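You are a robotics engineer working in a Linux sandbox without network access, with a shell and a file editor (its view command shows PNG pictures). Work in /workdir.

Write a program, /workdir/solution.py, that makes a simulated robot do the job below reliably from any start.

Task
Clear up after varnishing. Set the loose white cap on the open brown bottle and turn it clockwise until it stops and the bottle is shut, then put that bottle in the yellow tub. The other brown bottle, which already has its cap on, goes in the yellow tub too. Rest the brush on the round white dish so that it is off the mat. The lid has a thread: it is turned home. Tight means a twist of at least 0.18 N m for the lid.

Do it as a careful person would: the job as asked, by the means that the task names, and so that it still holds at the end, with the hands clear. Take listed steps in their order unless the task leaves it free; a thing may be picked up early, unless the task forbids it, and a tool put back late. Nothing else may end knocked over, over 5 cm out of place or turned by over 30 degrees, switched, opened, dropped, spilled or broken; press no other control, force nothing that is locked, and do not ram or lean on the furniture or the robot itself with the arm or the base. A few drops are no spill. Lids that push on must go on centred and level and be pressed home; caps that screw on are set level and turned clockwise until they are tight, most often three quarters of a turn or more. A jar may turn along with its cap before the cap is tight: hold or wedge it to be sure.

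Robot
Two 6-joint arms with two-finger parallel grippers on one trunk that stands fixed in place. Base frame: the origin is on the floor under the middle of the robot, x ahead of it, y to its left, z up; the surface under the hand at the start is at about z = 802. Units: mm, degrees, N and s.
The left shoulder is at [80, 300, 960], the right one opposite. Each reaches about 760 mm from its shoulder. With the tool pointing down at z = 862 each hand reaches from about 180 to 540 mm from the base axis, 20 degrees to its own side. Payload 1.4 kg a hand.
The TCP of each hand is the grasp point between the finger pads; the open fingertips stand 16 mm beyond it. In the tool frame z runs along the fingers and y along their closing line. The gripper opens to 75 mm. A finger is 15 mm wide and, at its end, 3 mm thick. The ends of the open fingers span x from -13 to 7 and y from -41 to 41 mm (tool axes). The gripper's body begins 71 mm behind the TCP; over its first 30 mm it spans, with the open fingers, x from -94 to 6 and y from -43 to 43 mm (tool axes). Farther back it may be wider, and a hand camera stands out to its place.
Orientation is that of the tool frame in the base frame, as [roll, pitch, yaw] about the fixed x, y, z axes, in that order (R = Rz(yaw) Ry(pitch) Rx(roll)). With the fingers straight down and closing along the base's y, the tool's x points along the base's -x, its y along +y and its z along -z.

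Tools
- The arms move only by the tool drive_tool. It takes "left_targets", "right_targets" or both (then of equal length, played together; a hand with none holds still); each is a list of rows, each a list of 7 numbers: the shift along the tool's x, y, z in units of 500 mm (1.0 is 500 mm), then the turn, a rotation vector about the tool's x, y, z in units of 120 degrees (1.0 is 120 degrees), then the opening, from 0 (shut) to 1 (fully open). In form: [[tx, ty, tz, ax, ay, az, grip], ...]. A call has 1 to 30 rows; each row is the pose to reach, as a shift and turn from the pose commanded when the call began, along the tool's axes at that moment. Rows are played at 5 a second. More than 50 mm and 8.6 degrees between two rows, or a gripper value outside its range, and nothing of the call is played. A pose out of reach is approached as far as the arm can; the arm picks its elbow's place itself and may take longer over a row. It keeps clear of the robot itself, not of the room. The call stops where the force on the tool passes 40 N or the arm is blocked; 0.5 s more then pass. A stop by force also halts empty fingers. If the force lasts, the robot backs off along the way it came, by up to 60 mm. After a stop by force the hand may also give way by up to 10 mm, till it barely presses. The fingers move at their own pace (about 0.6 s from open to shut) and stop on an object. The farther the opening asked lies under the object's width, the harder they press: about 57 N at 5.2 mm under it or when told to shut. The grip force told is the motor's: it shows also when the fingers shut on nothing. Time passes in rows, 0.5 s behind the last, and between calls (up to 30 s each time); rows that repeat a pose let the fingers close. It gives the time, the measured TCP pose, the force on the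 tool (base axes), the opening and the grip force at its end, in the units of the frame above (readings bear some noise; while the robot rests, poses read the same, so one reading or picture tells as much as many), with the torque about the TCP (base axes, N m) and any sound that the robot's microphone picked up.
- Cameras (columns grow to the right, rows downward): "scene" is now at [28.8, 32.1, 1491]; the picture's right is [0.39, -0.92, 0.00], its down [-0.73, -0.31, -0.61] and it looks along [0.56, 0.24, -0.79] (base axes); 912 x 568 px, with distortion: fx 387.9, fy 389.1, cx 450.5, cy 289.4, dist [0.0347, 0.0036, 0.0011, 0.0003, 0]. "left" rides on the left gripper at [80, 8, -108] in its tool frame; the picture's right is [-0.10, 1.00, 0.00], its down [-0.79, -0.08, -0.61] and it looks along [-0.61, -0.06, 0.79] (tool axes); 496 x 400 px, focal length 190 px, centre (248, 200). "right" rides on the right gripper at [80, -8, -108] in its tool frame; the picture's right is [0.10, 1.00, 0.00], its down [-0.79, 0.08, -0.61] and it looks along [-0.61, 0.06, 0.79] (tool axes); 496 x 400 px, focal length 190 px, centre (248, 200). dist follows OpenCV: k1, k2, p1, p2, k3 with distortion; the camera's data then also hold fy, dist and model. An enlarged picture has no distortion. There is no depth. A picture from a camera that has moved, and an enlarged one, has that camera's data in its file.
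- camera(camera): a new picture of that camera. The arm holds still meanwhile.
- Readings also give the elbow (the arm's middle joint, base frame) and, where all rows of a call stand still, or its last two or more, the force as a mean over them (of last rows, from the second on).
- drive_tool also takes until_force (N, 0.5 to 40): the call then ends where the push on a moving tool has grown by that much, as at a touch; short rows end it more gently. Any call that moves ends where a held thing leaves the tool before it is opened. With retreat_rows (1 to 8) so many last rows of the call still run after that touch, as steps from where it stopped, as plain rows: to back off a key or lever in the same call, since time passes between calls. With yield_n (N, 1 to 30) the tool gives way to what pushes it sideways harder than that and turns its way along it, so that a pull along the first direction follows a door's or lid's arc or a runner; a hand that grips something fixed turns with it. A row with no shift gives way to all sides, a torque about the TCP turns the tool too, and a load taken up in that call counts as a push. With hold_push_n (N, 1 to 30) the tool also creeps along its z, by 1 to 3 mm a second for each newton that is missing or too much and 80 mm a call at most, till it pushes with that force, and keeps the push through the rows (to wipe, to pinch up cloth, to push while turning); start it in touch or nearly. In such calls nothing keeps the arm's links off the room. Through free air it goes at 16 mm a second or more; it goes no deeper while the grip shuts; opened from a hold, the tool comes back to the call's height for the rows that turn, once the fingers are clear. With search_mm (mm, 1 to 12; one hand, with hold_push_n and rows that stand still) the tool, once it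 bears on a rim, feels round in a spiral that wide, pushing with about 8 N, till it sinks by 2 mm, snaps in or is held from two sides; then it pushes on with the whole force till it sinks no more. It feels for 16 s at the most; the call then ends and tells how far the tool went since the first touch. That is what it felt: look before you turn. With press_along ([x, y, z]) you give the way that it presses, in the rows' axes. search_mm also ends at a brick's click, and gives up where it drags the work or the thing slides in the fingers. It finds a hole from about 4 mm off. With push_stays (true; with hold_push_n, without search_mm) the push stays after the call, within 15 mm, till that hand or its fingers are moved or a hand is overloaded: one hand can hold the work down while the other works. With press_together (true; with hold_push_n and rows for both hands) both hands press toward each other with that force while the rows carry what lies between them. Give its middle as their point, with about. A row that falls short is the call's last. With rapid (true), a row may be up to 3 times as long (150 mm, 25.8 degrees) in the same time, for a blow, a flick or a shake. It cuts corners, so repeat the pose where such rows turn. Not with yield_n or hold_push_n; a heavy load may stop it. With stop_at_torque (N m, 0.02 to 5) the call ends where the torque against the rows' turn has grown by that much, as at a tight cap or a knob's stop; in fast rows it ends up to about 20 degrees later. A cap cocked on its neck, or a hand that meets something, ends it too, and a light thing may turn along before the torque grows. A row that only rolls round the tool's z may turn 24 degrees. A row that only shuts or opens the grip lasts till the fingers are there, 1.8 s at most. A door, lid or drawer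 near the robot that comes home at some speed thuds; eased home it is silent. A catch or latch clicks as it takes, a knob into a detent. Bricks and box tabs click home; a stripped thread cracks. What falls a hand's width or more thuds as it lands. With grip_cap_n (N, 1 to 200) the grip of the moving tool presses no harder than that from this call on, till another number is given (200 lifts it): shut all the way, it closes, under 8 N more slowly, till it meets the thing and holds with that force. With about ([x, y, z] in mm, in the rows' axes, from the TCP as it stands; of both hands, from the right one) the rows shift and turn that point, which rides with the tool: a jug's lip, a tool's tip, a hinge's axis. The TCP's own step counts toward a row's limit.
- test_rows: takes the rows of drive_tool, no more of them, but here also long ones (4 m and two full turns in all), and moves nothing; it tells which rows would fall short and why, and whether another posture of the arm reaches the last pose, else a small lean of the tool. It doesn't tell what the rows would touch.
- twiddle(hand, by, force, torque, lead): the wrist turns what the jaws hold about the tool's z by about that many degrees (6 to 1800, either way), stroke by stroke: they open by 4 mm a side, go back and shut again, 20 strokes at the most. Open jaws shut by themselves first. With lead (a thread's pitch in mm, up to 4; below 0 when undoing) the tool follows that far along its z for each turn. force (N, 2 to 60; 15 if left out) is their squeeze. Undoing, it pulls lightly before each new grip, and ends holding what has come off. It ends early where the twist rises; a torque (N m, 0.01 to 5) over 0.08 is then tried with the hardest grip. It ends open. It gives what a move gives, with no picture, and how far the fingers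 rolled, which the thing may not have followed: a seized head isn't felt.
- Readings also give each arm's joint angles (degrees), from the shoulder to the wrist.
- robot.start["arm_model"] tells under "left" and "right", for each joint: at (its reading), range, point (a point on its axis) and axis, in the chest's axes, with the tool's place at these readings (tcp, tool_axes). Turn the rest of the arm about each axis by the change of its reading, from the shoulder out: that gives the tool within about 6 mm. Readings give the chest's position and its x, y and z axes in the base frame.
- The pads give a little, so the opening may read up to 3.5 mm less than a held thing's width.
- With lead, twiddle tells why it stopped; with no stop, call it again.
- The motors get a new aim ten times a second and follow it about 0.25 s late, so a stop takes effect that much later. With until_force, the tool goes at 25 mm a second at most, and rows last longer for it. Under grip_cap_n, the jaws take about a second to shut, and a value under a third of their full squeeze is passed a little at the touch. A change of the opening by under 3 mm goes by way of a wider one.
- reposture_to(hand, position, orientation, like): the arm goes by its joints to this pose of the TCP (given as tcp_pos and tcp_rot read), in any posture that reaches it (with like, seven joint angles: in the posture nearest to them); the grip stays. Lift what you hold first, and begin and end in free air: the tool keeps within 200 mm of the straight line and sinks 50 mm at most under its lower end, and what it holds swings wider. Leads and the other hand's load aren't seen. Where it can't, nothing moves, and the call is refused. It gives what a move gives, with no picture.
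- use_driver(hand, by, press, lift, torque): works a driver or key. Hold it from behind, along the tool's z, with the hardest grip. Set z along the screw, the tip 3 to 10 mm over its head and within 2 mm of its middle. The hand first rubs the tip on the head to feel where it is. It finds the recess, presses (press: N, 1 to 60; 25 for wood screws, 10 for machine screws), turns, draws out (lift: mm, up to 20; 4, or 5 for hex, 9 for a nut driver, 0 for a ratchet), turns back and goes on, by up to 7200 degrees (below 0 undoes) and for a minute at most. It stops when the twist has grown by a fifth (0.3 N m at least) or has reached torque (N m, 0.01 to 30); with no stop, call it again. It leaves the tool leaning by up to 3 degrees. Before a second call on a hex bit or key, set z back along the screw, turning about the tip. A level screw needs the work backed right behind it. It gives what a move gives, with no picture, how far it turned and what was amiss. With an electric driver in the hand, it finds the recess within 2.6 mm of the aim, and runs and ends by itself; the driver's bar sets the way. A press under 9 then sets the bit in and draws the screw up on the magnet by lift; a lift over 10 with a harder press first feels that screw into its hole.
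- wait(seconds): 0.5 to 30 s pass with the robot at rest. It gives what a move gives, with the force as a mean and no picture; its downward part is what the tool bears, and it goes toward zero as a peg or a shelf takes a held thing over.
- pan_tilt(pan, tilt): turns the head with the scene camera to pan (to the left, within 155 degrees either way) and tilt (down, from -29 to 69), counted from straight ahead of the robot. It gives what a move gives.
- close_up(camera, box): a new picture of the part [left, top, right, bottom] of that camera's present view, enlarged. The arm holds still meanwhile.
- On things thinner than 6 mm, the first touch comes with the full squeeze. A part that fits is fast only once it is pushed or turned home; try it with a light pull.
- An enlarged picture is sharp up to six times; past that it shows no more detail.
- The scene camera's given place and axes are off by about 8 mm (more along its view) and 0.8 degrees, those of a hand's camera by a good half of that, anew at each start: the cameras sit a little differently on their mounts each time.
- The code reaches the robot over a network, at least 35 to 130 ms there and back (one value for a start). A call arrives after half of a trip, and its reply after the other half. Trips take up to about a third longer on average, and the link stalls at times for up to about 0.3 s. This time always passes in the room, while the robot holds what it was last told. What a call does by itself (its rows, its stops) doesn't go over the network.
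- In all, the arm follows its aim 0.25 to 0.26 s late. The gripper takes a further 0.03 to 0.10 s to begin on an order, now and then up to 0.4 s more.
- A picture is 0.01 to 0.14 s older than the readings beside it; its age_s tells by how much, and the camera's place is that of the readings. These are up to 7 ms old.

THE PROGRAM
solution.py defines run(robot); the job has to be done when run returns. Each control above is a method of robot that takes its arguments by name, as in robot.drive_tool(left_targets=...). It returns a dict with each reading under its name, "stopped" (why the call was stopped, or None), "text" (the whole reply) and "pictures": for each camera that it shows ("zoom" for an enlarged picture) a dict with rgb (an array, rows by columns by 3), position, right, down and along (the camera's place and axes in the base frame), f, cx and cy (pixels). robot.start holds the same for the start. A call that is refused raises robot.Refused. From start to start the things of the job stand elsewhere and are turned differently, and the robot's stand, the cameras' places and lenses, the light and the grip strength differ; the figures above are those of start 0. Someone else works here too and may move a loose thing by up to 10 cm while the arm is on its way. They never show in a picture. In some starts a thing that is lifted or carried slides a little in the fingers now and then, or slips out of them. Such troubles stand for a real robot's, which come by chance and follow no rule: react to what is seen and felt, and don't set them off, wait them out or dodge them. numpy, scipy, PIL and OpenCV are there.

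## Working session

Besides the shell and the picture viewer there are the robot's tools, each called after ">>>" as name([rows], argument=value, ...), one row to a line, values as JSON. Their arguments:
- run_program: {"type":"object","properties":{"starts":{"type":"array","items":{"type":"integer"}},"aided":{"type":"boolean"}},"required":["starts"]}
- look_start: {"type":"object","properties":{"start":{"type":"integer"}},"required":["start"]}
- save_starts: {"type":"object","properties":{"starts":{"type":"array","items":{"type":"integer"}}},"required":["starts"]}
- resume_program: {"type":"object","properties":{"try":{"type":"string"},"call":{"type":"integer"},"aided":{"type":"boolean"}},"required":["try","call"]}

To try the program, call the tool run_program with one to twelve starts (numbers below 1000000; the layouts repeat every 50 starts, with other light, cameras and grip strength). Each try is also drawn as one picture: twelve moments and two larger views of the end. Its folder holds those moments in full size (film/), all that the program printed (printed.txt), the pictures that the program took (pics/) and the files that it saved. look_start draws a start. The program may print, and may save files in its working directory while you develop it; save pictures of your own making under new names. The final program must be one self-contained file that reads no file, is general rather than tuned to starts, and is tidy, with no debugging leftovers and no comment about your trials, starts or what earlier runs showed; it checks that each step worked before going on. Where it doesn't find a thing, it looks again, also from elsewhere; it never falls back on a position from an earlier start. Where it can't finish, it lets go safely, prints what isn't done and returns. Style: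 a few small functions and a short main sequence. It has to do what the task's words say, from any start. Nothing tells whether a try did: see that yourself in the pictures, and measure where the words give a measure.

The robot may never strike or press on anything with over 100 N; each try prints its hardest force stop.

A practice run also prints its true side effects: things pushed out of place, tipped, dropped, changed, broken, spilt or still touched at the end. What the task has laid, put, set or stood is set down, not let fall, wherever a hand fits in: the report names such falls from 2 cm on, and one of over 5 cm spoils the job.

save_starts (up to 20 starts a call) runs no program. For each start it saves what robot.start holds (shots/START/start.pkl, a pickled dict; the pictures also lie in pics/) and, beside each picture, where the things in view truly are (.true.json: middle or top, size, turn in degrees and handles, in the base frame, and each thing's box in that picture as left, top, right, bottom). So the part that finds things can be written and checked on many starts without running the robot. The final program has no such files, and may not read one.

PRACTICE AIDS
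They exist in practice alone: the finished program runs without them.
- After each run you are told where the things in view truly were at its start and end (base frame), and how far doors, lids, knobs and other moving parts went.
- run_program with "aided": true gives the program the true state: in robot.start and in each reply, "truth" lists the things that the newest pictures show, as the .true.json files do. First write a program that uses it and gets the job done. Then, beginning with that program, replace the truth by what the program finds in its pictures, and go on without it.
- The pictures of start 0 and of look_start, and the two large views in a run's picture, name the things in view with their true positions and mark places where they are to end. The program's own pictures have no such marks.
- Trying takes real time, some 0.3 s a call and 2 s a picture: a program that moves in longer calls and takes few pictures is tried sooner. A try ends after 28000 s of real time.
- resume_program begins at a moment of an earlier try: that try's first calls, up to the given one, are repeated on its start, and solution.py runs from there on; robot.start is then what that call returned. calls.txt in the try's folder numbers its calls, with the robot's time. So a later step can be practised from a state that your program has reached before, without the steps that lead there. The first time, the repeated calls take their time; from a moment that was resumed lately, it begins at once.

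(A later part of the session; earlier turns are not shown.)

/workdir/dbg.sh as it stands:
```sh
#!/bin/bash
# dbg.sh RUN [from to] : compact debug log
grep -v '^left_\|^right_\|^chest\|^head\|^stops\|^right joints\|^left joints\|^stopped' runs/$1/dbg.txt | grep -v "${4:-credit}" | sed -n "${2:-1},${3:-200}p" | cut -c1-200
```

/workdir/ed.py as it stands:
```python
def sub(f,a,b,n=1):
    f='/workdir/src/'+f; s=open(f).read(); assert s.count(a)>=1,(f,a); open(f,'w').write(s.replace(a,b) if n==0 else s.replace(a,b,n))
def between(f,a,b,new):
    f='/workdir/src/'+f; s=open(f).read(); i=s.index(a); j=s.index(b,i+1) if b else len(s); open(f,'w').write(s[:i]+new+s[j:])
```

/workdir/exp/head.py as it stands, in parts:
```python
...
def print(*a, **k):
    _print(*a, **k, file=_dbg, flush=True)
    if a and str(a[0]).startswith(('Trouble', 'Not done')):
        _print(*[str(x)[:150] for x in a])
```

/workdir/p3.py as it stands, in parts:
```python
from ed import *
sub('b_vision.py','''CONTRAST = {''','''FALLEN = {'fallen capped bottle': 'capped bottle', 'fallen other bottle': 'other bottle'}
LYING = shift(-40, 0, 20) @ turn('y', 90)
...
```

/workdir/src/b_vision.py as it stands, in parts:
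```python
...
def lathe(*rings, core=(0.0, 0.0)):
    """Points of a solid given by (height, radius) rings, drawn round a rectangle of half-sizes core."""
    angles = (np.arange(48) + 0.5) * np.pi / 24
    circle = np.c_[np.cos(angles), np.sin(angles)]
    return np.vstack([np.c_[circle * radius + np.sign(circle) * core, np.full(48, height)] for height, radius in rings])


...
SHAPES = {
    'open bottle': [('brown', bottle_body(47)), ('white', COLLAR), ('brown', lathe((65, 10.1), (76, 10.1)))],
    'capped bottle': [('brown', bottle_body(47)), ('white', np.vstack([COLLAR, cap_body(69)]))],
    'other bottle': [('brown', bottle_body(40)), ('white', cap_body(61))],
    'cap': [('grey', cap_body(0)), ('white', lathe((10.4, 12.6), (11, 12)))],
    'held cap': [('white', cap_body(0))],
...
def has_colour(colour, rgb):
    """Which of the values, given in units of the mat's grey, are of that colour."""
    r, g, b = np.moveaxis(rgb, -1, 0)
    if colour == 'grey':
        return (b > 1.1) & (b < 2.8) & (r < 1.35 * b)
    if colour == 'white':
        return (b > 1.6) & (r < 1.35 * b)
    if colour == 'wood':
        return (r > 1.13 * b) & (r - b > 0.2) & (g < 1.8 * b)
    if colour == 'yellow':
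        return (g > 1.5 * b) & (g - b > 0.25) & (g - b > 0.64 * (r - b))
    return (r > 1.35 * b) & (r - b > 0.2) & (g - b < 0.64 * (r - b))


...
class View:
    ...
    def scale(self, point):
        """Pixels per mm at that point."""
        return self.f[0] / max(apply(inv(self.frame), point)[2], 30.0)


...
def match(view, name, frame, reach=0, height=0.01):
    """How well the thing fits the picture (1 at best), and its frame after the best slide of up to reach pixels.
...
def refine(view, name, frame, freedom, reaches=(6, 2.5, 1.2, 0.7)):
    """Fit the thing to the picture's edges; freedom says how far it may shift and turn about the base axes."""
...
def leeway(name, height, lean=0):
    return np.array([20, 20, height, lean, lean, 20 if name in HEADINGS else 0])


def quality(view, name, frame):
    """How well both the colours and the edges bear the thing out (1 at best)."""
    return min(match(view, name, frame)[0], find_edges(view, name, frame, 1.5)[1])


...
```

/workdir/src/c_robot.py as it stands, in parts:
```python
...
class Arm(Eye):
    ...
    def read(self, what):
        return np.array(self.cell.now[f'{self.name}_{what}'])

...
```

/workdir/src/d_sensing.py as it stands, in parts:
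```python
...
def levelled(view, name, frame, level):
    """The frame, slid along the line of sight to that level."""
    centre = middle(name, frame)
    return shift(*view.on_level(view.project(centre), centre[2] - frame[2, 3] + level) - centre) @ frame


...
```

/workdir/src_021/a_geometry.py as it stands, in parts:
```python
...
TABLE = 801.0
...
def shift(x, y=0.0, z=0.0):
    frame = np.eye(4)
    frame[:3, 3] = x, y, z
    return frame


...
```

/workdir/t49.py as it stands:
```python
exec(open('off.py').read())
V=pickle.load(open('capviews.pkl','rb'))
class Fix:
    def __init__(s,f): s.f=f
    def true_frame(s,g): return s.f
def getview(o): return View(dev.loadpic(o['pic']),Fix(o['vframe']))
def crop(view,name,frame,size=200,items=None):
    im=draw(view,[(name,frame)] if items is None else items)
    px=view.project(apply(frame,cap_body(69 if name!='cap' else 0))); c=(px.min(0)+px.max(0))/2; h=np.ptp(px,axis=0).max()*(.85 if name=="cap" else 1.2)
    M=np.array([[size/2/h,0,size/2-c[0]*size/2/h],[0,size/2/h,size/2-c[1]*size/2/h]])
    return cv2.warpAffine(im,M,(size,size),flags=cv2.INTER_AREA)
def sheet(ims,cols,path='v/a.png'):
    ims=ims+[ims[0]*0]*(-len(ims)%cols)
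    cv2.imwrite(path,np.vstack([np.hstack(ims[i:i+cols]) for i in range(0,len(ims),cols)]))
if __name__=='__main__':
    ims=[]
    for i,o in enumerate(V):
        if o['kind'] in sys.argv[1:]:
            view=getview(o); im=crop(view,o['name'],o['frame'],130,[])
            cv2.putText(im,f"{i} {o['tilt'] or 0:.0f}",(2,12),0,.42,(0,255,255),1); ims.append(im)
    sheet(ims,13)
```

View /workdir/v/a.png

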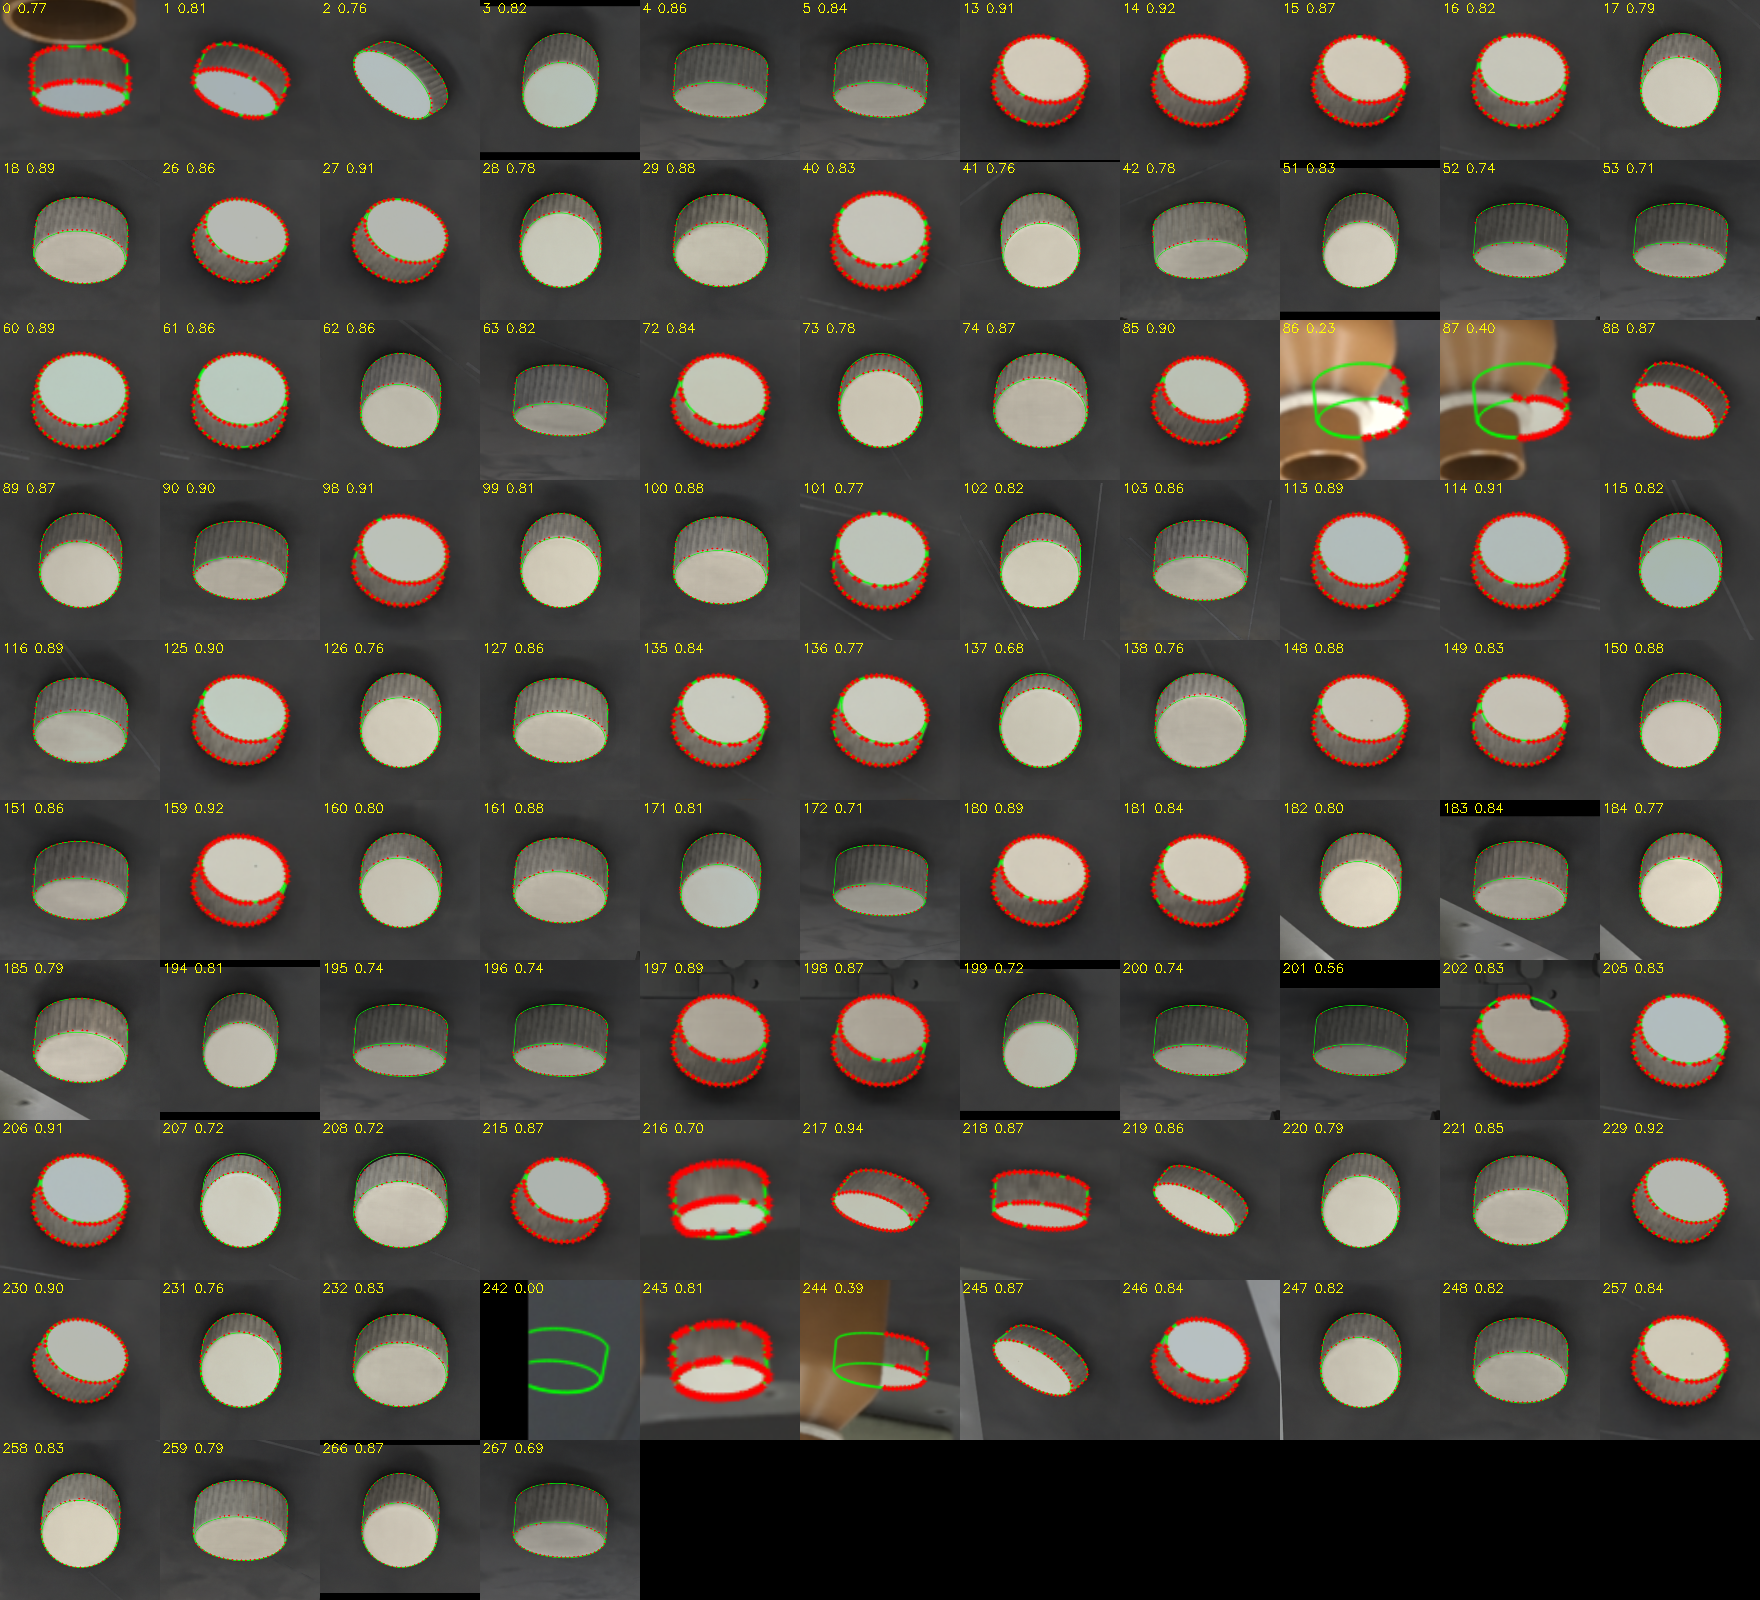

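```bash
cd /workdir && cat > t51.py <<'E'
exec(open('t49.py').read().split("if __name__")[0])
views=[(i,o,getview(o)) for i,o in enumerate(V) if o['kind']=='mat' and i not in(86,87,242,244)]
base=has_colour
def fit(name,o,view,d):
    far=norm((o['frame']-view.frame)[:3,3])>250
    f=shift(*d,0)@o['frame']; f=refine(view,name,match(view,name,f,int(14*view.scale(f[:3,3])),.3 if far else 3)[1],leeway(name,8 if far else 3))
    q=quality(view,name,f)
    return (levelled(view,name,f,TABLE) if far else f)[:3,3],q,far
ref={i:fit('held cap',o,v,(0,0)) for i,o,v in views}
for top in(2.8,3.6,99):
  for ring in((10.4,12.6),(10.1,12.9)):
    def has_colour(c,rgb):
        if c!='grey': return base(c,rgb)
        r,g,b=np.moveaxis(rgb,-1,0); return (b>1.1)&(b<top)&(r<1.35*b)
    SHAPES['cap'][1]=('white',lathe(ring,(11,12)))
    R={i:fit('cap',o,v,(3,-2)) for i,o,v in views}
    D=np.array([R[i][0]-ref[i][0] for i in R if ref[i][1]>.75 and not ref[i][2]])
    F=np.array([R[i][0]-o['frame'][:3,3] for i,o,v in views if ref[i][2]])
    Q=np.array([R[i][1] for i in R])
    print(top,ring,'near diff mean',D.mean(0),'max',np.abs(D).max(0),'far worst',np.sort(norm(F,axis=1))[-4:],'q',np.percentile(Q,[0,5,50]))
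E
python3 t51.py; grep -h -B1 "^at cap\|^at brush" runs/02[01]_*/dbg.txt | grep -v '^--' | paste - - | sed 's/M \[.*//; s/  */ /g' | cut -c1-220 | sort -t$'\t' -k2,2
```

```text
2.8 (10.4, 12.6) near diff mean [-0.1   0.01  0.26] max [2.17 0.64 3.57] far worst [ 4.45  4.59  6.44 10.57] q [0.59 0.7  0.84]
2.8 (10.1, 12.9) near diff mean [ 0.04  0.01 -0.02] max [0.52 0.49 0.61] far worst [ 4.51  4.59  6.19 10.52] q [0.58 0.72 0.93]
3.6 (10.4, 12.6) near diff mean [0.02 0.01 0.12] max [0.58 0.25 0.99] far worst [ 4.45  4.59  6.37 10.55] q [0.61 0.75 0.87]
3.6 (10.1, 12.9) near diff mean [ 0.05  0.02 -0.03] max [0.49 0.45 0.63] far worst [ 4.5   4.61  6.12 10.53] q [0.58 0.73 0.95]
99 (10.4, 12.6) near diff mean [ 0.11  0.02 -0.02] max [0.74 0.48 0.78] far worst [ 4.46  4.58  6.36 10.55] q [0.61 0.74 0.92]
99 (10.1, 12.9) near diff mean [ 0.06  0.02 -0.04] max [0.49 0.45 0.63] far worst [ 4.51  4.61  6.12 10.52] q [0.58 0.73 0.95]
 settled 0 [-0.05 -0.51 1.11 -0.17 -0.03]	at brush t344.0 pose [395.71 348.76 818.88 99.8 36.97] lag [ 0.29 0.81 -0.29 -0.44 -0.19 -0.45] F [-3.3 -0.6 3.1] 
 settled 0 [-0.93 -0.42 -0.13 -0.07 -0.46]	at brush t349.3 pose [427.79 167.87 818.35 -20.92 36.54] lag [-0.22 0.59 0.67 -0.98 -0.38 -0.25] F [ 1.1 -0.6 1.9] 
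 settled 11 [-1.83 -0.22 3.62 0.09 -0.47]	at brush t356.9 pose [483.27 269.48 816.99 -7.51 29.53] lag [ 0.15 2.17 0.55 -1.97 0.29 0.1 ] F [-3.8 -0.5 9.2] 
 settled 1 [ 0.1 -0.34 0.28 -0.09 0.05]	at brush t363.1 pose [440.74 178.67 818.45 -92.93 44.05] lag [-0.1 0.19 -0.48 0.03 -0.04 -0.08] F [-1.4 1.1 -0.4] 
 settled 3 [-0.04 -0.23 0.33 -0.03 -0.15]	at brush t363.3 pose [487.53 239.16 818.29 9.37 43.85] lag [ 0.11 0.04 -0.17 -0.31 -0.13 0.05] F [-0.6 0.1 0.1] 
 settled 2 [-1.47 0.12 -0.08 -0.04 -0.18]	at brush t369.4 pose [376.34 218. 818.37 43.65 29.82] lag [ 0.16 0.11 -0.32 -0.23 -0.1 0.01] F [-0.9 1. 0.3] 
 settled 0 [ 0.85 -0.52 1.42 -0.15 -0.01]	at brush t373.9 pose [481.5 -77.6 820.11 93.29 36.99] lag [-0.14 0.8 0.43 -0.3 -0.1 0.12] F [-0.5 -0.3 1.5] 
 settled 0 [-0.88 0.83 -0.08 0.02 -0.01]	at brush t375.6 pose [331.79 204.08 818.02 -94.43 43.99] lag [-0.38 0.63 0.36 -0.58 0.19 -0.51] F [-0.3 1.8 2.6] 
 settled 6 [-1.38 0.21 -0.14 -0.01 -0.34]	at brush t376.4 pose [430.22 151.77 819.06 -30.49 29.66] lag [-0.04 0.44 0.01 -0.85 0.12 0.02] F [-2.4 1.3 4.1] 
 settled 3 [-0.98 0.5 -0.11 0. -0.23]	at brush t377.2 pose [352.18 230.17 818.37 8.5 29.77] lag [-0.1 0.08 -0.04 -0.73 -0.13 -0.05] F [-4.5 1.8 0.5] 
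 settled 0 [ 1.29 0.65 0.35 0.1 -0.12]	at brush t377.9 pose [ 336.74 -19.61 819.49 -116.98 29.88] lag [ 0.08 0.57 0.6 -0.5 0.28 0.07] F [ 0. -0.5 3.3] 
 settled 11 [-1.4 0.33 1.2 0.04 -0.13]	at brush t378.3 pose [489.6 128.82 815.87 -59.12 43.87] lag [-0.42 1.84 0.11 -1.33 -0.66 0.12] F [-5.2 2.6 7.4] 
 settled 0 [-0.46 0.07 -0.3 0.25 -0.23]	at brush t387.6 pose [368.33 154.35 818.64 -84.36 29.77] lag [ 0.11 0.58 0.43 -0.38 0.37 0.07] F [-0.2 1. 1.6] 
 settled 0 [-0.04 -0.27 0.15 0.08 -0.04]	at brush t388.3 pose [473.54 302.52 817.31 -57.71 36.96] lag [ 0.26 0.65 0.4 -0.31 -0.13 -0.18] F [-0.2 -0.3 1.9] 
 settled 0 [ 0.32 1.07 0.42 0.3 -0.33]	at brush t392.3 pose [469.27 16.27 819.13 -61.47 36.67] lag [ 0.2 0.66 0.57 -0.7 0.51 0.02] F [ 2.2 -1.5 1.3] 
 settled 11 [-2.31 0.53 4.36 -0.04 -0.34]	at brush t399.9 pose [481. 267.33 816.93 -3.01 29.66] lag [-0.07 2.42 0.1 -1.88 0.5 -0.12] F [-7.3 0.6 9.3] 
 settled 3 [-0.17 1.14 0.28 0.08 -0.23]	at brush t401.4 pose [ 340.58 183.49 817.7 -112.12 43.77] lag [-0.49 0.08 0.05 -0.2 0.59 0.1 ] F [ 0.2 0.6 -0.1] 
 settled 2 [-1.4 0.22 -0.05 -0.11 -0.14]	at brush t402.5 pose [482.44 178.78 818.02 -78.08 43.86] lag [-0. 1.06 -0.16 -0.9 0.01 -0.16] F [-1.4 -0.6 1.5] 
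 settled 1 [-0.55 0.33 0.44 0.01 0.11]	at brush t423.9 pose [ 432.51 165.58 817.72 -112.64 44.11] lag [-0.2 0.03 -0. -0.55 -0.07 -0.1 ] F [0.4 0.4 0.4] 
 settled 11 [-1.94 0.89 4.11 -0.37 -0.24]	at brush t425.2 pose [428.76 34.63 819.42 -23.67 43.76] lag [ 0.24 2.54 -0.08 -1.69 -0.15 -0.32] F [-6.2 4.7 10.4] 
 settled 0 [-0.56 0.41 -0.16 -0.26 -0.11]	at brush t451.9 pose [446.48 164.29 820.83 56.28 36.89] lag [-0.28 0.81 0.06 0.01 -0.3 -0.72] F [-0.7 0. 1.9] 
 settled 11 [-2.17 0.91 4.54 -0.47 -0.37]	at brush t473.6 pose [428.96 29.41 819.76 -22.37 43.63] lag [ 0.06 2.59 0.03 -1.99 -0.59 -1. ] F [-5.1 5.2 10.4] 
 settled 1 [ 0.92 0.01 0.43 -0. 0.48]	at brush t600.9 pose [445.45 116.04 818.46 7.81 44.48] lag [-0.15 0.92 -0.55 0.97 0.11 -0.12] F [-2.8 1.4 1.8] 
 settled 0 [-1.17 0.25 1.43 0.11 -0.38]	at brush t857.0 pose [466.03 223.48 820.17 1.86 36.62] lag [-0.28 0.94 0.56 -1.13 -0.28 0.19] F [-0.3 0.1 1.4] 
 settled 0 [-0. 0.29 1.66 0.15 0.1 ]	at cap t100.8 pose [ 567.45 -153.09 818.29 15.15 30.1 ] lag [ 0.01 0.85 0.35 -0.36 0.03 -0.07] F [0.2 0.1 0.4] 
 settled 0 [0.68 0.42 1.96 0.04 0.15]	at cap t101.3 pose [ 543.69 -219.43 817.14 -14.96 20.15] lag [ 0.21 0.82 0.49 -0.36 0.23 0.23] F [-0.4 -0.2 2.2] 
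 settled 1 [-0.63 -0.42 0.6 -0.02 -0.14]	at cap t101.5 pose [ 636.21 -167.09 816.23 14.98 43.86] lag [-0.08 0.98 -0.24 -0.25 0.07 -0.02] F [-6.2 -1.8 2.1] 
 settled 0 [-0.93 -0.53 1.35 -0.21 -0.25]	at cap t102.2 pose [ 523.9 -120.34 817.78 14.79 43.75] lag [-0.2 0.94 0.4 -0.85 -0.21 -0.41] F [0. 0.5 2.2] 
 settled 3 [ 0.35 -0.05 1.39 -0. 0.07]	at cap t102.8 pose [516.39 -96.41 820.29 -45. 44.07] lag [-0.39 0.11 -0.13 0.11 0.03 -0.1 ] F [-9. 7.5 1.3] 
 settled 0 [ 0.78 0.58 1.19 0.1 -0.04]	at cap t102.9 pose [ 612.85 -253.89 817.22 0.1 36.96] lag [ 0.18 0.57 0.82 -0.67 0.22 0.14] F [1.8 0.3 3. ] 
 settled 2 [-1.12 -0.56 1.27 -0.02 -0.28]	at cap t103.8 pose [ 569.24 -253.61 818.89 -0.02 29.72] lag [ 0.45 1.22 0.1 -0.94 0.25 0.01] F [-6.1 -1.1 2.2] 
 settled 4 [-0.23 -0.47 2.2 -0.09 -0.07]	at cap t104.6 pose [ 481.05 -207.86 816.27 14.91 9.93] lag [-0.14 1.63 0.95 -1. -0.29 -0.07] F [1. 0.1 6.3] 
 settled 1 [-0.23 0.45 0.7 0.09 0.05]	at cap t105.3 pose [ 630.54 -220.91 817.32 30.09 37.05] lag [-0.18 0.14 -0.13 0.03 0.19 0.04] F [-7.6 0. -1.1] 
 settled 0 [-0.73 0.25 1.78 0.06 0.15]	at cap t105.4 pose [ 673.53 -209.48 818.19 15.06 44.15] lag [ 0.08 1.11 -0.21 -0. 0.18 -0.04] F [-1.4 -0.7 1.8] 
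 settled 3 [ 0.54 0.43 1.51 -0.08 0.06]	at cap t106.2 pose [ 650.34 -211.52 816.07 -0.08 44.06] lag [ 0.12 0.44 0.24 -0.08 0.04 -0.17] F [-1.2 -0.5 0.3] 
 settled 1 [-0.37 -0.61 1.03 -0.09 0.12]	at cap t106.8 pose [ 643.57 -373.53 817.19 14.91 44.12] lag [-0.06 0.24 -0.27 0.16 0.01 -0.04] F [ 2.1 -0.1 -0.5] 
 settled 2 [ 0.2 0.99 0.59 -0.06 0.07]	at cap t107.1 pose [ 587.62 -238.46 820.44 -45.06 37.07] lag [ 0.01 -0.01 -0.43 -0.12 -0.09 -0.18] F [-0.9 -0.9 -0.4] 
 settled 11 [-0.87 -0.71 2.51 0.01 -0.1 ]	at cap t107.2 pose [ 540.04 -370.19 819.5 0.01 19.9 ] lag [ 0.15 1.94 0.47 -1.07 -0.22 0.1 ] F [-8.7 0.8 5.6] 
 settled 7 [-0.51 0.07 2.26 0.07 -0.08]	at cap t108.0 pose [ 539.91 -371.89 819.69 0.07 19.92] lag [ 0.15 1.85 0.48 -1.1 0.05 0.07] F [-6.2 0.5 5.6] 
 settled 1 [-0.62 0.71 1.43 -0.07 -0.24]	at cap t109.5 pose [ 573.73 -294.29 818.4 -15.07 36.76] lag [ 0.01 0.96 0.75 -1.03 -0.14 -0.13] F [-0.4 0. 4.3] 
 settled 0 [ 0.07 -0.44 1.8 -0.03 -0.07]	at cap t113.6 pose [ 597.41 -367.08 819.48 -15.03 29.93] lag [-0.14 0.68 0.75 -0.78 -0.35 -0.15] F [ 1.1 -0.5 1.6] 
 settled 11 [0.25 0.21 2.75 0.07 0.09]	at cap t114.7 pose [ 532.03 -235.96 816.43 15.07 10.09] lag [ 0.02 1.62 0.17 -0.29 -0.5 0. ] F [-0.8 0.1 4.2] 
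 settled 2 [0.02 0.56 2.13 0.18 0.08]	at cap t115.4 pose [ 562.62 -406.49 818.8 0.18 30.08] lag [ 0.08 1.31 0.02 -0.62 0.07 0.11] F [-3.5 0.2 3.6] 
 settled 9 [-1.21 -0.63 0.33 -0.02 -0.3 ]	at cap t135.9 pose [ 481.78 -102.95 817.52 44.98 36.7 ] lag [ 0.15 1.76 0.02 -1.11 -0.01 -0. ] F [-3.6 -1.1 5.9] 
 settled 2 [-0.87 0.32 0.6 -0.19 -0.12]	at cap t139.1 pose [ 641.61 -212.58 815.28 -0.19 43.88] lag [-0.23 1.19 -0.62 -0.65 -0.49 -0.18] F [-6.2 -1.3 2.3] 
 settled 9 [-0.53 -0.12 1.71 0.13 0.3 ]	at cap t141.9 pose [ 576.92 -231.92 817.94 -44.87 30.3 ] lag [-0.17 1.39 -1.15 -0.03 -0.54 0.14] F [-3.2 0. 1.1] 
 settled 1 [-0.59 0.32 1.56 -0.09 -0.08]	at cap t97.3 pose [ 522.19 -118.58 818.54 44.91 29.92] lag [ 0.03 1.07 0.01 -0.57 -0.39 -0.14] F [-4.2 -1.8 2.5] 
 settled 0 [-0.19 -0.67 1.6 -0.03 0.04]	at cap t97.7 pose [ 645.36 -370.02 817.11 14.97 44.04] lag [ 0.32 0.82 0.41 -0.47 0.25 0.16] F [-0.4 -1. 2.4] 
 settled 0 [-0.15 0.25 1.97 0.17 0.23]	at cap t97.9 pose [ 592.85 -260.85 817.4 0.17 30.23] lag [ 0.21 1.04 0.03 -0.07 0.11 0.09] F [ 0.7 -1.1 1.4] 
 settled 0 [ 0.15 0.6 1.82 -0.22 0.16]	at cap t98.0 pose [ 552.43 -221.53 818.37 -0.22 30.16] lag [-0.3 0.89 0.34 -0.32 -0.28 -0.61] F [-1. 0.3 2.7] 
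 settled 2 [ 0.28 -0.52 -0.03 -0.17 0.07]	at capped bottle t309.7 pose [408.02 -62.57 881.71 -15.1 64.36] lag [-0.17 -0.44 -0.03 -0.13 -0.46 -0.12] F [ 3.2 -2.3 -1.3] 
 settled 0 [-0.68 -0.51 -0.72 -0.01 -0.24]	at capped bottle t346.4 pose [496.92 81.86 878.43 14.95 71.32] lag [-0.12 0.63 0.5 -0.81 -0.16 0.27] F [0. 1.6 1.6] 
```

```bash
cd /workdir && python3 - <<'E'
from ed import *
sub('b_vision.py',"lathe((10.4, 12.6), (11, 12))","lathe((10.1, 12.9), (11, 12))")
sub('b_vision.py',"""    if colour == 'grey':
        return (b > 1.1) & (b < 2.8) & (r < 1.35 * b)
    if colour == 'white':
        return (b > 1.6) & (r < 1.35 * b)
""","""    if colour in ('white', 'grey'):
        return (b > (1.6 if colour == 'white' else 1.1)) & (r < 1.35 * b)
""")
E
./dbg.sh 021_start39 1 200 | tail -42; grep -n "at call" runs/021_start39/dbg.txt
```

```text
   scene sees tub at [ 770.11 -136.26  801.01] was [ 770.12 -136.24  801.  ]
   scene sees tub at [ 770.09 -136.25  801.01] was [ 770.11 -136.26  801.01]
   settled 1 [-0.56 -0.63 -0.94  0.02 -0.45]
set        t377.7 pose [ 766.49 -167.89  873.25   18.46   71.18] lag [-0.09  1.22  0.29  1.21  0.04  0.06] F [-3.9 -0.2  3.5] M [-0.02  0.08 -0.02] gap 24.4  
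   stock tub moved 0.1 [ 770.13 -136.24  801.01]
   stock dish moved 0.0 [630.11 229.21 801.  ]
   stock other bottle moved 4.9 [ 772.41 -160.68  805.01]
   stock brush moved 0.0 [445.32  26.54 801.  ]
   stock capped bottle moved 0.0 [ 747.   -107.43  805.01]
   unseen []
STATE stock2 after call 251
   left sees brush at [456.37  21.11 797.53] was [445.32  26.54 801.  ]
   left sees brush at [455.78  24.29 798.37] was [456.37  21.11 797.53]
   left sees brush at [473.98  11.59 797.7 ] was [455.78  24.29 798.37]
   left sees brush at [454.53  23.49 798.28] was [455.78  24.29 798.37]
   settled 11 [-1.94  0.89  4.11 -0.37 -0.24]
at brush   t425.2 pose [428.76  34.63 819.42 -23.67  43.76] lag [ 0.24  2.54 -0.08 -1.69 -0.15 -0.32] F [-6.2  4.7 10.4] M [-0.32  0.08 -0.21] gap 61.7  
Trouble: the left arm was stopped: stopped in row 1 (left hand): the force on the tool passed its limit at 40 N (the readings are from after the stop); the commanded pose is now the measured one
   at call 282 clock: 426.1
   stock tub moved 0.1 [ 770.16 -136.15  801.02]
   stock dish moved 0.1 [630.15 229.32 801.  ]
   stock other bottle moved 0.1 [ 772.31 -160.56  805.02]
   stock brush moved 7.2 [447.64  23.35 798.29]
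   stock capped bottle moved 0.1 [ 746.99 -107.42  805.01]
   unseen []
STATE stock3 after call 293
   left sees brush at [455.36  18.59 798.56] was [447.64  23.35 798.29]
   left sees brush at [455.2   18.82 798.19] was [455.36  18.59 798.56]
   settled 11 [-2.17  0.91  4.54 -0.47 -0.37]
at brush   t473.6 pose [428.96  29.41 819.76 -22.37  43.63] lag [ 0.06  2.59  0.03 -1.99 -0.59 -1.  ] F [-5.1  5.2 10.4] M [-0.36  0.11 -0.3 ] gap 61.7  ['stops so far: 1, the hardest at 40 N']
lifted     t477.9 pose [430.36  29.71 912.52 -21.74  43.88] lag [ 0.07 -0.82 -0.89  0.42  0.02 -0.11] F [ 0.2 -0.5 -2.7] M [-0.01 -0.05 -0.01] gap 37.0  ['stops so far: 1, the hardest at 40 N']
   left sees dish at [630.67 230.52 801.78] was [630.15 229.32 801.  ]
   left sees dish at [630.62 230.41 803.24] was [630.67 230.52 801.78]
   settled 3 [-1.   -0.04 -0.48 -0.03 -0.13]
set        t491.3 pose [612.89 231.44 848.81  -0.44  42.4 ] lag [-0.    0.91 -0.01  0.34  0.16 -0.03] F [0.1 0.5 2.9] M [0.02 0.07 0.01] gap 37.0  ['stops so far: 1, the hardest at 40 N']
   stock tub moved 0.1 [ 770.07 -136.15  801.02]
   stock dish moved 3.2 [628.01 228.51 803.24]
   stock other bottle moved 0.2 [ 772.32 -160.42  805.02]
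   stock brush moved 11.0 [630.33 228.84 832.25]
   stock capped bottle moved 0.1 [ 746.99 -107.41  805.02]
   unseen []
STATE stock4 after call 347
135:   at call 282 clock: 426.1
```

```bash
cd /workdir && grep -H "load cap " runs/02[01]_*/dbg.txt | sed 's/runs.//; s/.dbg.txt//; s/np.float64//' | cut -c1-130; echo; grep -H "load capped" runs/02[01]_*/dbg.txt | sed 's/runs.//; s/.dbg.txt//; s/np.float64//' | cut -c1-130; grep -H -o "take .*" runs/02[01]_*/dbg.txt | sed 's/runs.//; s/.dbg.txt//' | awk '{printf "%s%s", $0, (NR%3?"   |  ":"\n")}'
```

```text
020_start1:   load cap (array([-0.72,  1.39,  1.64,  1.26,  0.56,  0.  ]), (0.5632904477952505))
020_start2:   load cap (array([-1.54,  0.62,  1.3 , -0.26,  0.82, -0.  ]), (0.7819317962945374))
020_start24:   load cap (array([-1.45, -0.27,  0.8 , -0.47,  1.09, -0.  ]), (0.9161961131312758))
020_start32:   load cap (array([-1.54, -0.76,  0.74,  0.87,  1.07,  0.01]), (0.6875))
020_start39:   load cap (array([-1.62,  0.19,  1.27, -0.34,  0.53, -0.  ]), (0.8289952420934789))
020_start4:   load cap (array([-0.09,  0.32,  0.53, -1.45,  1.32, -0.01]), (0.5017673749064638))
020_start5:   load cap (array([-0.35,  0.49,  0.53, -0.45,  0.2 , -0.  ]), (0.6761016817802614))
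020_start5:   load cap (array([-0.16, -0.13, -0.02, -0.1 ,  0.03,  0.  ]), (0.6618552713341914))
020_start6:   load cap None
020_start7:   load cap (array([-0.87,  0.72, -0.12,  0.11,  0.67,  0.  ]), (0.7454741950374001))
020_start8:   load cap (array([-2.18,  0.8 ,  0.51, -0.75, -0.03, -0.  ]), (0.7882975156049615))
020_start9:   load cap (array([-0.99,  0.33,  0.74, -0.8 ,  0.57,  0.  ]), (0.5547880861078406))
021_start10:   load cap (array([-0.93,  0.61,  0.82,  1.49, -1.04,  0.01]), (0.5320810033230562))
021_start11:   load cap (array([ 0.78,  0.24,  0.72, -0.13,  0.29, -0.  ]), (0.8837316176470589))
021_start12:   load cap (array([-2.73,  0.98,  0.44,  0.5 ,  0.91, -0.  ]), (0.7570584425285681))
021_start12:   load cap (array([ 0.43, -0.31, -0.91, -0.27, -0.12,  0.  ]), (0.8026444307813348))
021_start13:   load cap (array([-2.65,  0.97,  0.59, -0.65,  0.9 ,  0.  ]), (0.4261060663880015))
021_start14:   load cap (array([-3.16,  0.15,  1.88, -2.29,  0.72, -0.01]), (0.8484128331352911))
021_start15:   load cap (array([-14.44,  -2.01,   3.98, -13.2 ,   6.4 ,   0.03]), (0.7810490969137761))
021_start15:   load cap (array([-18.99,   0.62,   1.95,  -2.09,   1.65,   0.42]), (0.452930174563591))
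021_start17:   load cap (array([-1.13, -0.09,  0.73, -2.24,  0.41, -0.  ]), (0.9051269872625844))
021_start20:   load cap (array([-2.14,  0.07,  1.1 , -1.59,  1.6 , -0.01]), (0.8609016524947858))
021_start24:   load cap (array([-1.27,  0.29, -0.04, -0.4 ,  0.97,  0.  ]), (0.9239120483398438))
021_start26:   load cap (array([-3.5 ,  0.11,  0.75, -1.37,  1.74, -0.01]), (0.9106404103921893))
021_start3:   load cap (array([-0.34,  0.52,  0.8 , -0.52,  0.94,  0.  ]), (0.8242109898944714))
021_start39:   load cap (array([-0.46,  0.56,  1.62, -0.07,  0.06, -0.  ]), (0.7759254026561175))

020_start1:   load capped bottle (array([-0.64, -1.19,  2.01, -0.26, -3.42,  0.07]), (0.7415730337078652))
020_start2:   load capped bottle (array([-1.15, -0.07,  3.  ,  0.57, -2.49, -0.01]), (0.7816091954022989))
020_start24:   load capped bottle (array([-1.23,  0.68, -0.19,  0.08,  0.59,  0.  ]), (0.8604651162790697))
020_start32:   load capped bottle (array([-0.44, -1.01,  1.41, -1.49, -3.37,  0.02]), (0.6629213483146067))
020_start39:   load capped bottle (array([-0.04,  0.34,  0.84,  0.47, -2.54, -0.02]), (0.8089887640449438))
020_start4:   load capped bottle (array([ 0.94,  0.46, -0.86,  0.37, -0.37, -0.01]), (0.7191011235955056))
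020_start5:   load capped bottle (array([-1.14,  1.08, -0.68,  0.11,  0.31,  0.  ]), (0.8604651162790697))
020_start6:   load capped bottle (array([-3.95,  0.47,  3.7 ,  0.38, -2.84,  0.  ]), (0.8068181818181818))
020_start7:   load capped bottle (array([-2.27, -0.23,  2.54,  0.41, -2.99,  0.  ]), (0.8636363636363636))
020_start8:   load capped bottle (array([ 1.35, -0.02, -0.84,  0.49, -0.35, -0.  ]), (0.9195402298850575))
020_start9:   load capped bottle (array([-0.25,  0.62,  0.24,  0.73, -0.2 , -0.  ]), (0.8735632183908046))
021_start10:   load capped bottle (array([-0.18, -1.62, -0.75, -1.19,  0.77, -0.02]), (0.8837209302325582))
021_start11:   load capped bottle (array([-2.4 , -0.46,  2.05,  0.19, -2.24, -0.01]), (0.8522727272727273))
021_start12:   load capped bottle (array([ 0.45, -0.07, -0.43,  0.04, -0.24,  0.  ]), (0.896551724137931))
021_start13:   load capped bottle (array([ 1.43,  0.32, -0.73,  0.69, -0.65, -0.01]), (0.7303370786516854))
021_start14:   load capped bottle (array([ 1.41,  0.46, -1.09,  0.43, -0.99, -0.04]), (0.8275862068965517))
021_start17:   load capped bottle (array([-0.45,  0.74, -0.1 ,  0.31, -0.31, -0.01]), (0.8604651162790697))
021_start20:   load capped bottle (array([-0.68,  0.78,  0.7 ,  0.45, -1.08, -0.03]), (0.8045977011494253))
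021_start24:   load capped bottle (array([-1.65,  0.58,  0.25,  0.44,  0.2 ,  0.  ]), (0.9257542080073976))
021_start26:   load capped bottle (array([-0.11,  0.9 ,  2.19,  0.86, -3.59, -0.08]), (0.7931034482758621))
021_start3:   load capped bottle (array([-1.51,  0.47,  1.9 ,  0.68, -2.57, -0.03]), (0.8977272727272727))
021_start39:   load capped bottle (array([-1.28, -0.17,  1.24,  0.34, -2.24, -0.  ]), (0.7640449438202247))
020_start1:take [ 0.43 -0.   -1.3   1.69  2.22  0.  ]   |  020_start1:take [ 0.83  0.21 -3.98  1.71 -0.45  0.  ]   |  020_start1:take [ 2.49 -2.04 -4.69  0.26  1.14  0.  ]
020_start2:take [ 3.96  0.26 -1.6   0.63  1.58  0.  ]   |  020_start2:take [ 3.98  0.63 -4.49  1.36  0.67  0.  ]   |  020_start2:take [ 1.49 -1.34 -0.15  1.66 -0.2  -0.  ]
020_start24:take [ 5.06 -0.46  4.4  -0.05 -0.2   0.  ]   |  020_start24:take [ 6.23 -1.09  2.02 -0.82  0.15  0.  ]   |  020_start24:take [ 8.54 -0.68  0.85 -1.29  1.16  0.  ]
020_start32:take [ 3.79  0.61  1.02  3.42 -0.29 -0.  ]   |  020_start32:take [ 6.32  1.49 -2.36  2.17 -2.68 -0.  ]   |  020_start32:take [ 3.07  2.49 -2.71  1.14  1.56 -0.  ]
020_start39:take [-1.25  2.12 -2.47  1.03  2.17  0.  ]   |  020_start39:take [-1.04  2.89 -6.    1.62  0.6   0.  ]   |  020_start39:take None
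020_start4:take [ 0.69  1.62  2.9  -0.32 -0.41  0.  ]   |  020_start4:take [ 1.31  2.    0.22 -0.25 -0.14  0.  ]   |  020_start4:take [ 3.21 -0.21 -0.88 -0.86  1.02 -0.  ]
020_start5:take [-1.15  1.79  2.48 -0.   -0.07  0.  ]   |  020_start5:take [ 0.16  1.61 -0.69 -0.63  0.01  0.  ]   |  020_start5:take [ 1.39 -1.02  0.62 -1.34  1.44 -0.  ]
020_start6:take [ 2.09  1.64 -0.59  0.92  0.8   0.  ]   |  020_start6:take [ 2.86  1.59 -3.66  0.16 -0.4   0.  ]   |  020_start6:take [ 4.42 -0.35 -1.55  0.4   1.52 -0.  ]
020_start7:take [ 1.74  1.87 -1.65  0.85  1.6   0.  ]   |  020_start7:take [ 2.7   1.81 -3.24  0.98 -0.14  0.  ]   |  020_start7:take [ 2.42 -0.85 -2.1   0.05  1.38  0.  ]
020_start8:take [ 4.82  0.25  3.54 -0.05 -0.62  0.  ]   |  020_start8:take [ 6.2  -0.21  0.86 -0.44 -0.47  0.  ]   |  020_start8:take [ 7.79 -0.48  2.69 -0.62  0.51 -0.  ]
020_start9:take [-0.07  1.    0.78  0.31  0.59  0.  ]   |  020_start9:take [ 0.25  1.03 -1.65  0.38  0.07  0.  ]   |  020_start9:take [ 2.23 -0.62 -0.49 -0.11  0.98  0.  ]
021_start10:take [ 1.06  1.34  2.7   0.87 -0.8   0.  ]   |  021_start10:take [ 1.47  1.41 -0.68  0.3  -0.98  0.  ]   |  021_start10:take [ 2.22 -0.65  2.29  0.    0.79  0.  ]
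021_start11:take [ 1.24 -0.32  1.55  0.51  2.13  0.  ]   |  021_start11:take [ 2.23  0.25 -1.61  1.4  -0.01  0.  ]   |  021_start11:take [ 2.8  -1.38 -0.22  0.23  0.37  0.  ]
021_start12:take [ 2.51 -0.69  0.94  0.09 -0.8   0.  ]   |  021_start12:take [ 3.58 -0.91 -1.48 -0.57 -0.54  0.  ]   |  021_start12:take [ 4.38 -2.    0.97 -0.59  0.95  0.  ]
021_start13:take [ 3.84 -0.43  0.72 -0.23 -0.92  0.  ]   |  021_start13:take [ 5.3  -0.36 -2.41 -0.27 -0.68  0.  ]   |  021_start13:take [ 7.3  -1.08 -3.02  0.84  0.07 -0.  ]
021_start14:take [ 4.07 -2.76  3.57 -2.25  0.39 -0.  ]   |  021_start14:take [ 4.66 -2.59  2.52 -0.65  1.13 -0.  ]   |  021_start14:take [46.06  2.55  1.98  1.03  0.94  0.  ]
021_start14:take None   |  021_start17:take [-1.14  0.92 -0.02 -1.4   1.22  0.  ]   |  021_start17:take [ 0.65  1.04 -1.31 -0.48  1.    0.  ]
021_start17:take [-0.74 -2.11  2.89 -1.05  1.12 -0.  ]   |  021_start20:take [-0.32  1.57  3.3  -0.22  1.23  0.  ]   |  021_start20:take [-0.45  2.69  0.25  0.62  0.4   0.  ]
021_start20:take [ 2.2  -0.43  0.37  0.84  1.84 -0.  ]   |  021_start24:take [ 5.13  0.57  2.52  0.14 -0.04  0.  ]   |  021_start24:take [ 5.53 -0.09 -0.64  0.01 -0.23  0.  ]
021_start24:take [ 7.25 -0.83 -2.09  0.4   1.2  -0.  ]   |  021_start26:take [ 2.06  1.31 -3.31 -0.29  1.12  0.  ]   |  021_start26:take [ 1.52  0.96 -3.71  0.99 -0.17  0.  ]
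021_start26:take [ 2.28 -1.8  -2.13  1.2   1.3  -0.  ]   |  021_start3:take [ 3.41 -0.73 -0.55  0.28  1.57  0.  ]   |  021_start3:take [ 3.39 -0.76 -3.13  1.42  0.43  0.  ]
021_start3:take None   |  021_start39:take [-1.57  1.94 -1.94  0.8   2.15  0.  ]   |  021_start39:take [-2.17  2.41 -5.31  1.4   1.27  0.  ]
021_start39:take [-3.22 -0.18 -0.2   1.82 -1.3   0.  ]   |  
```

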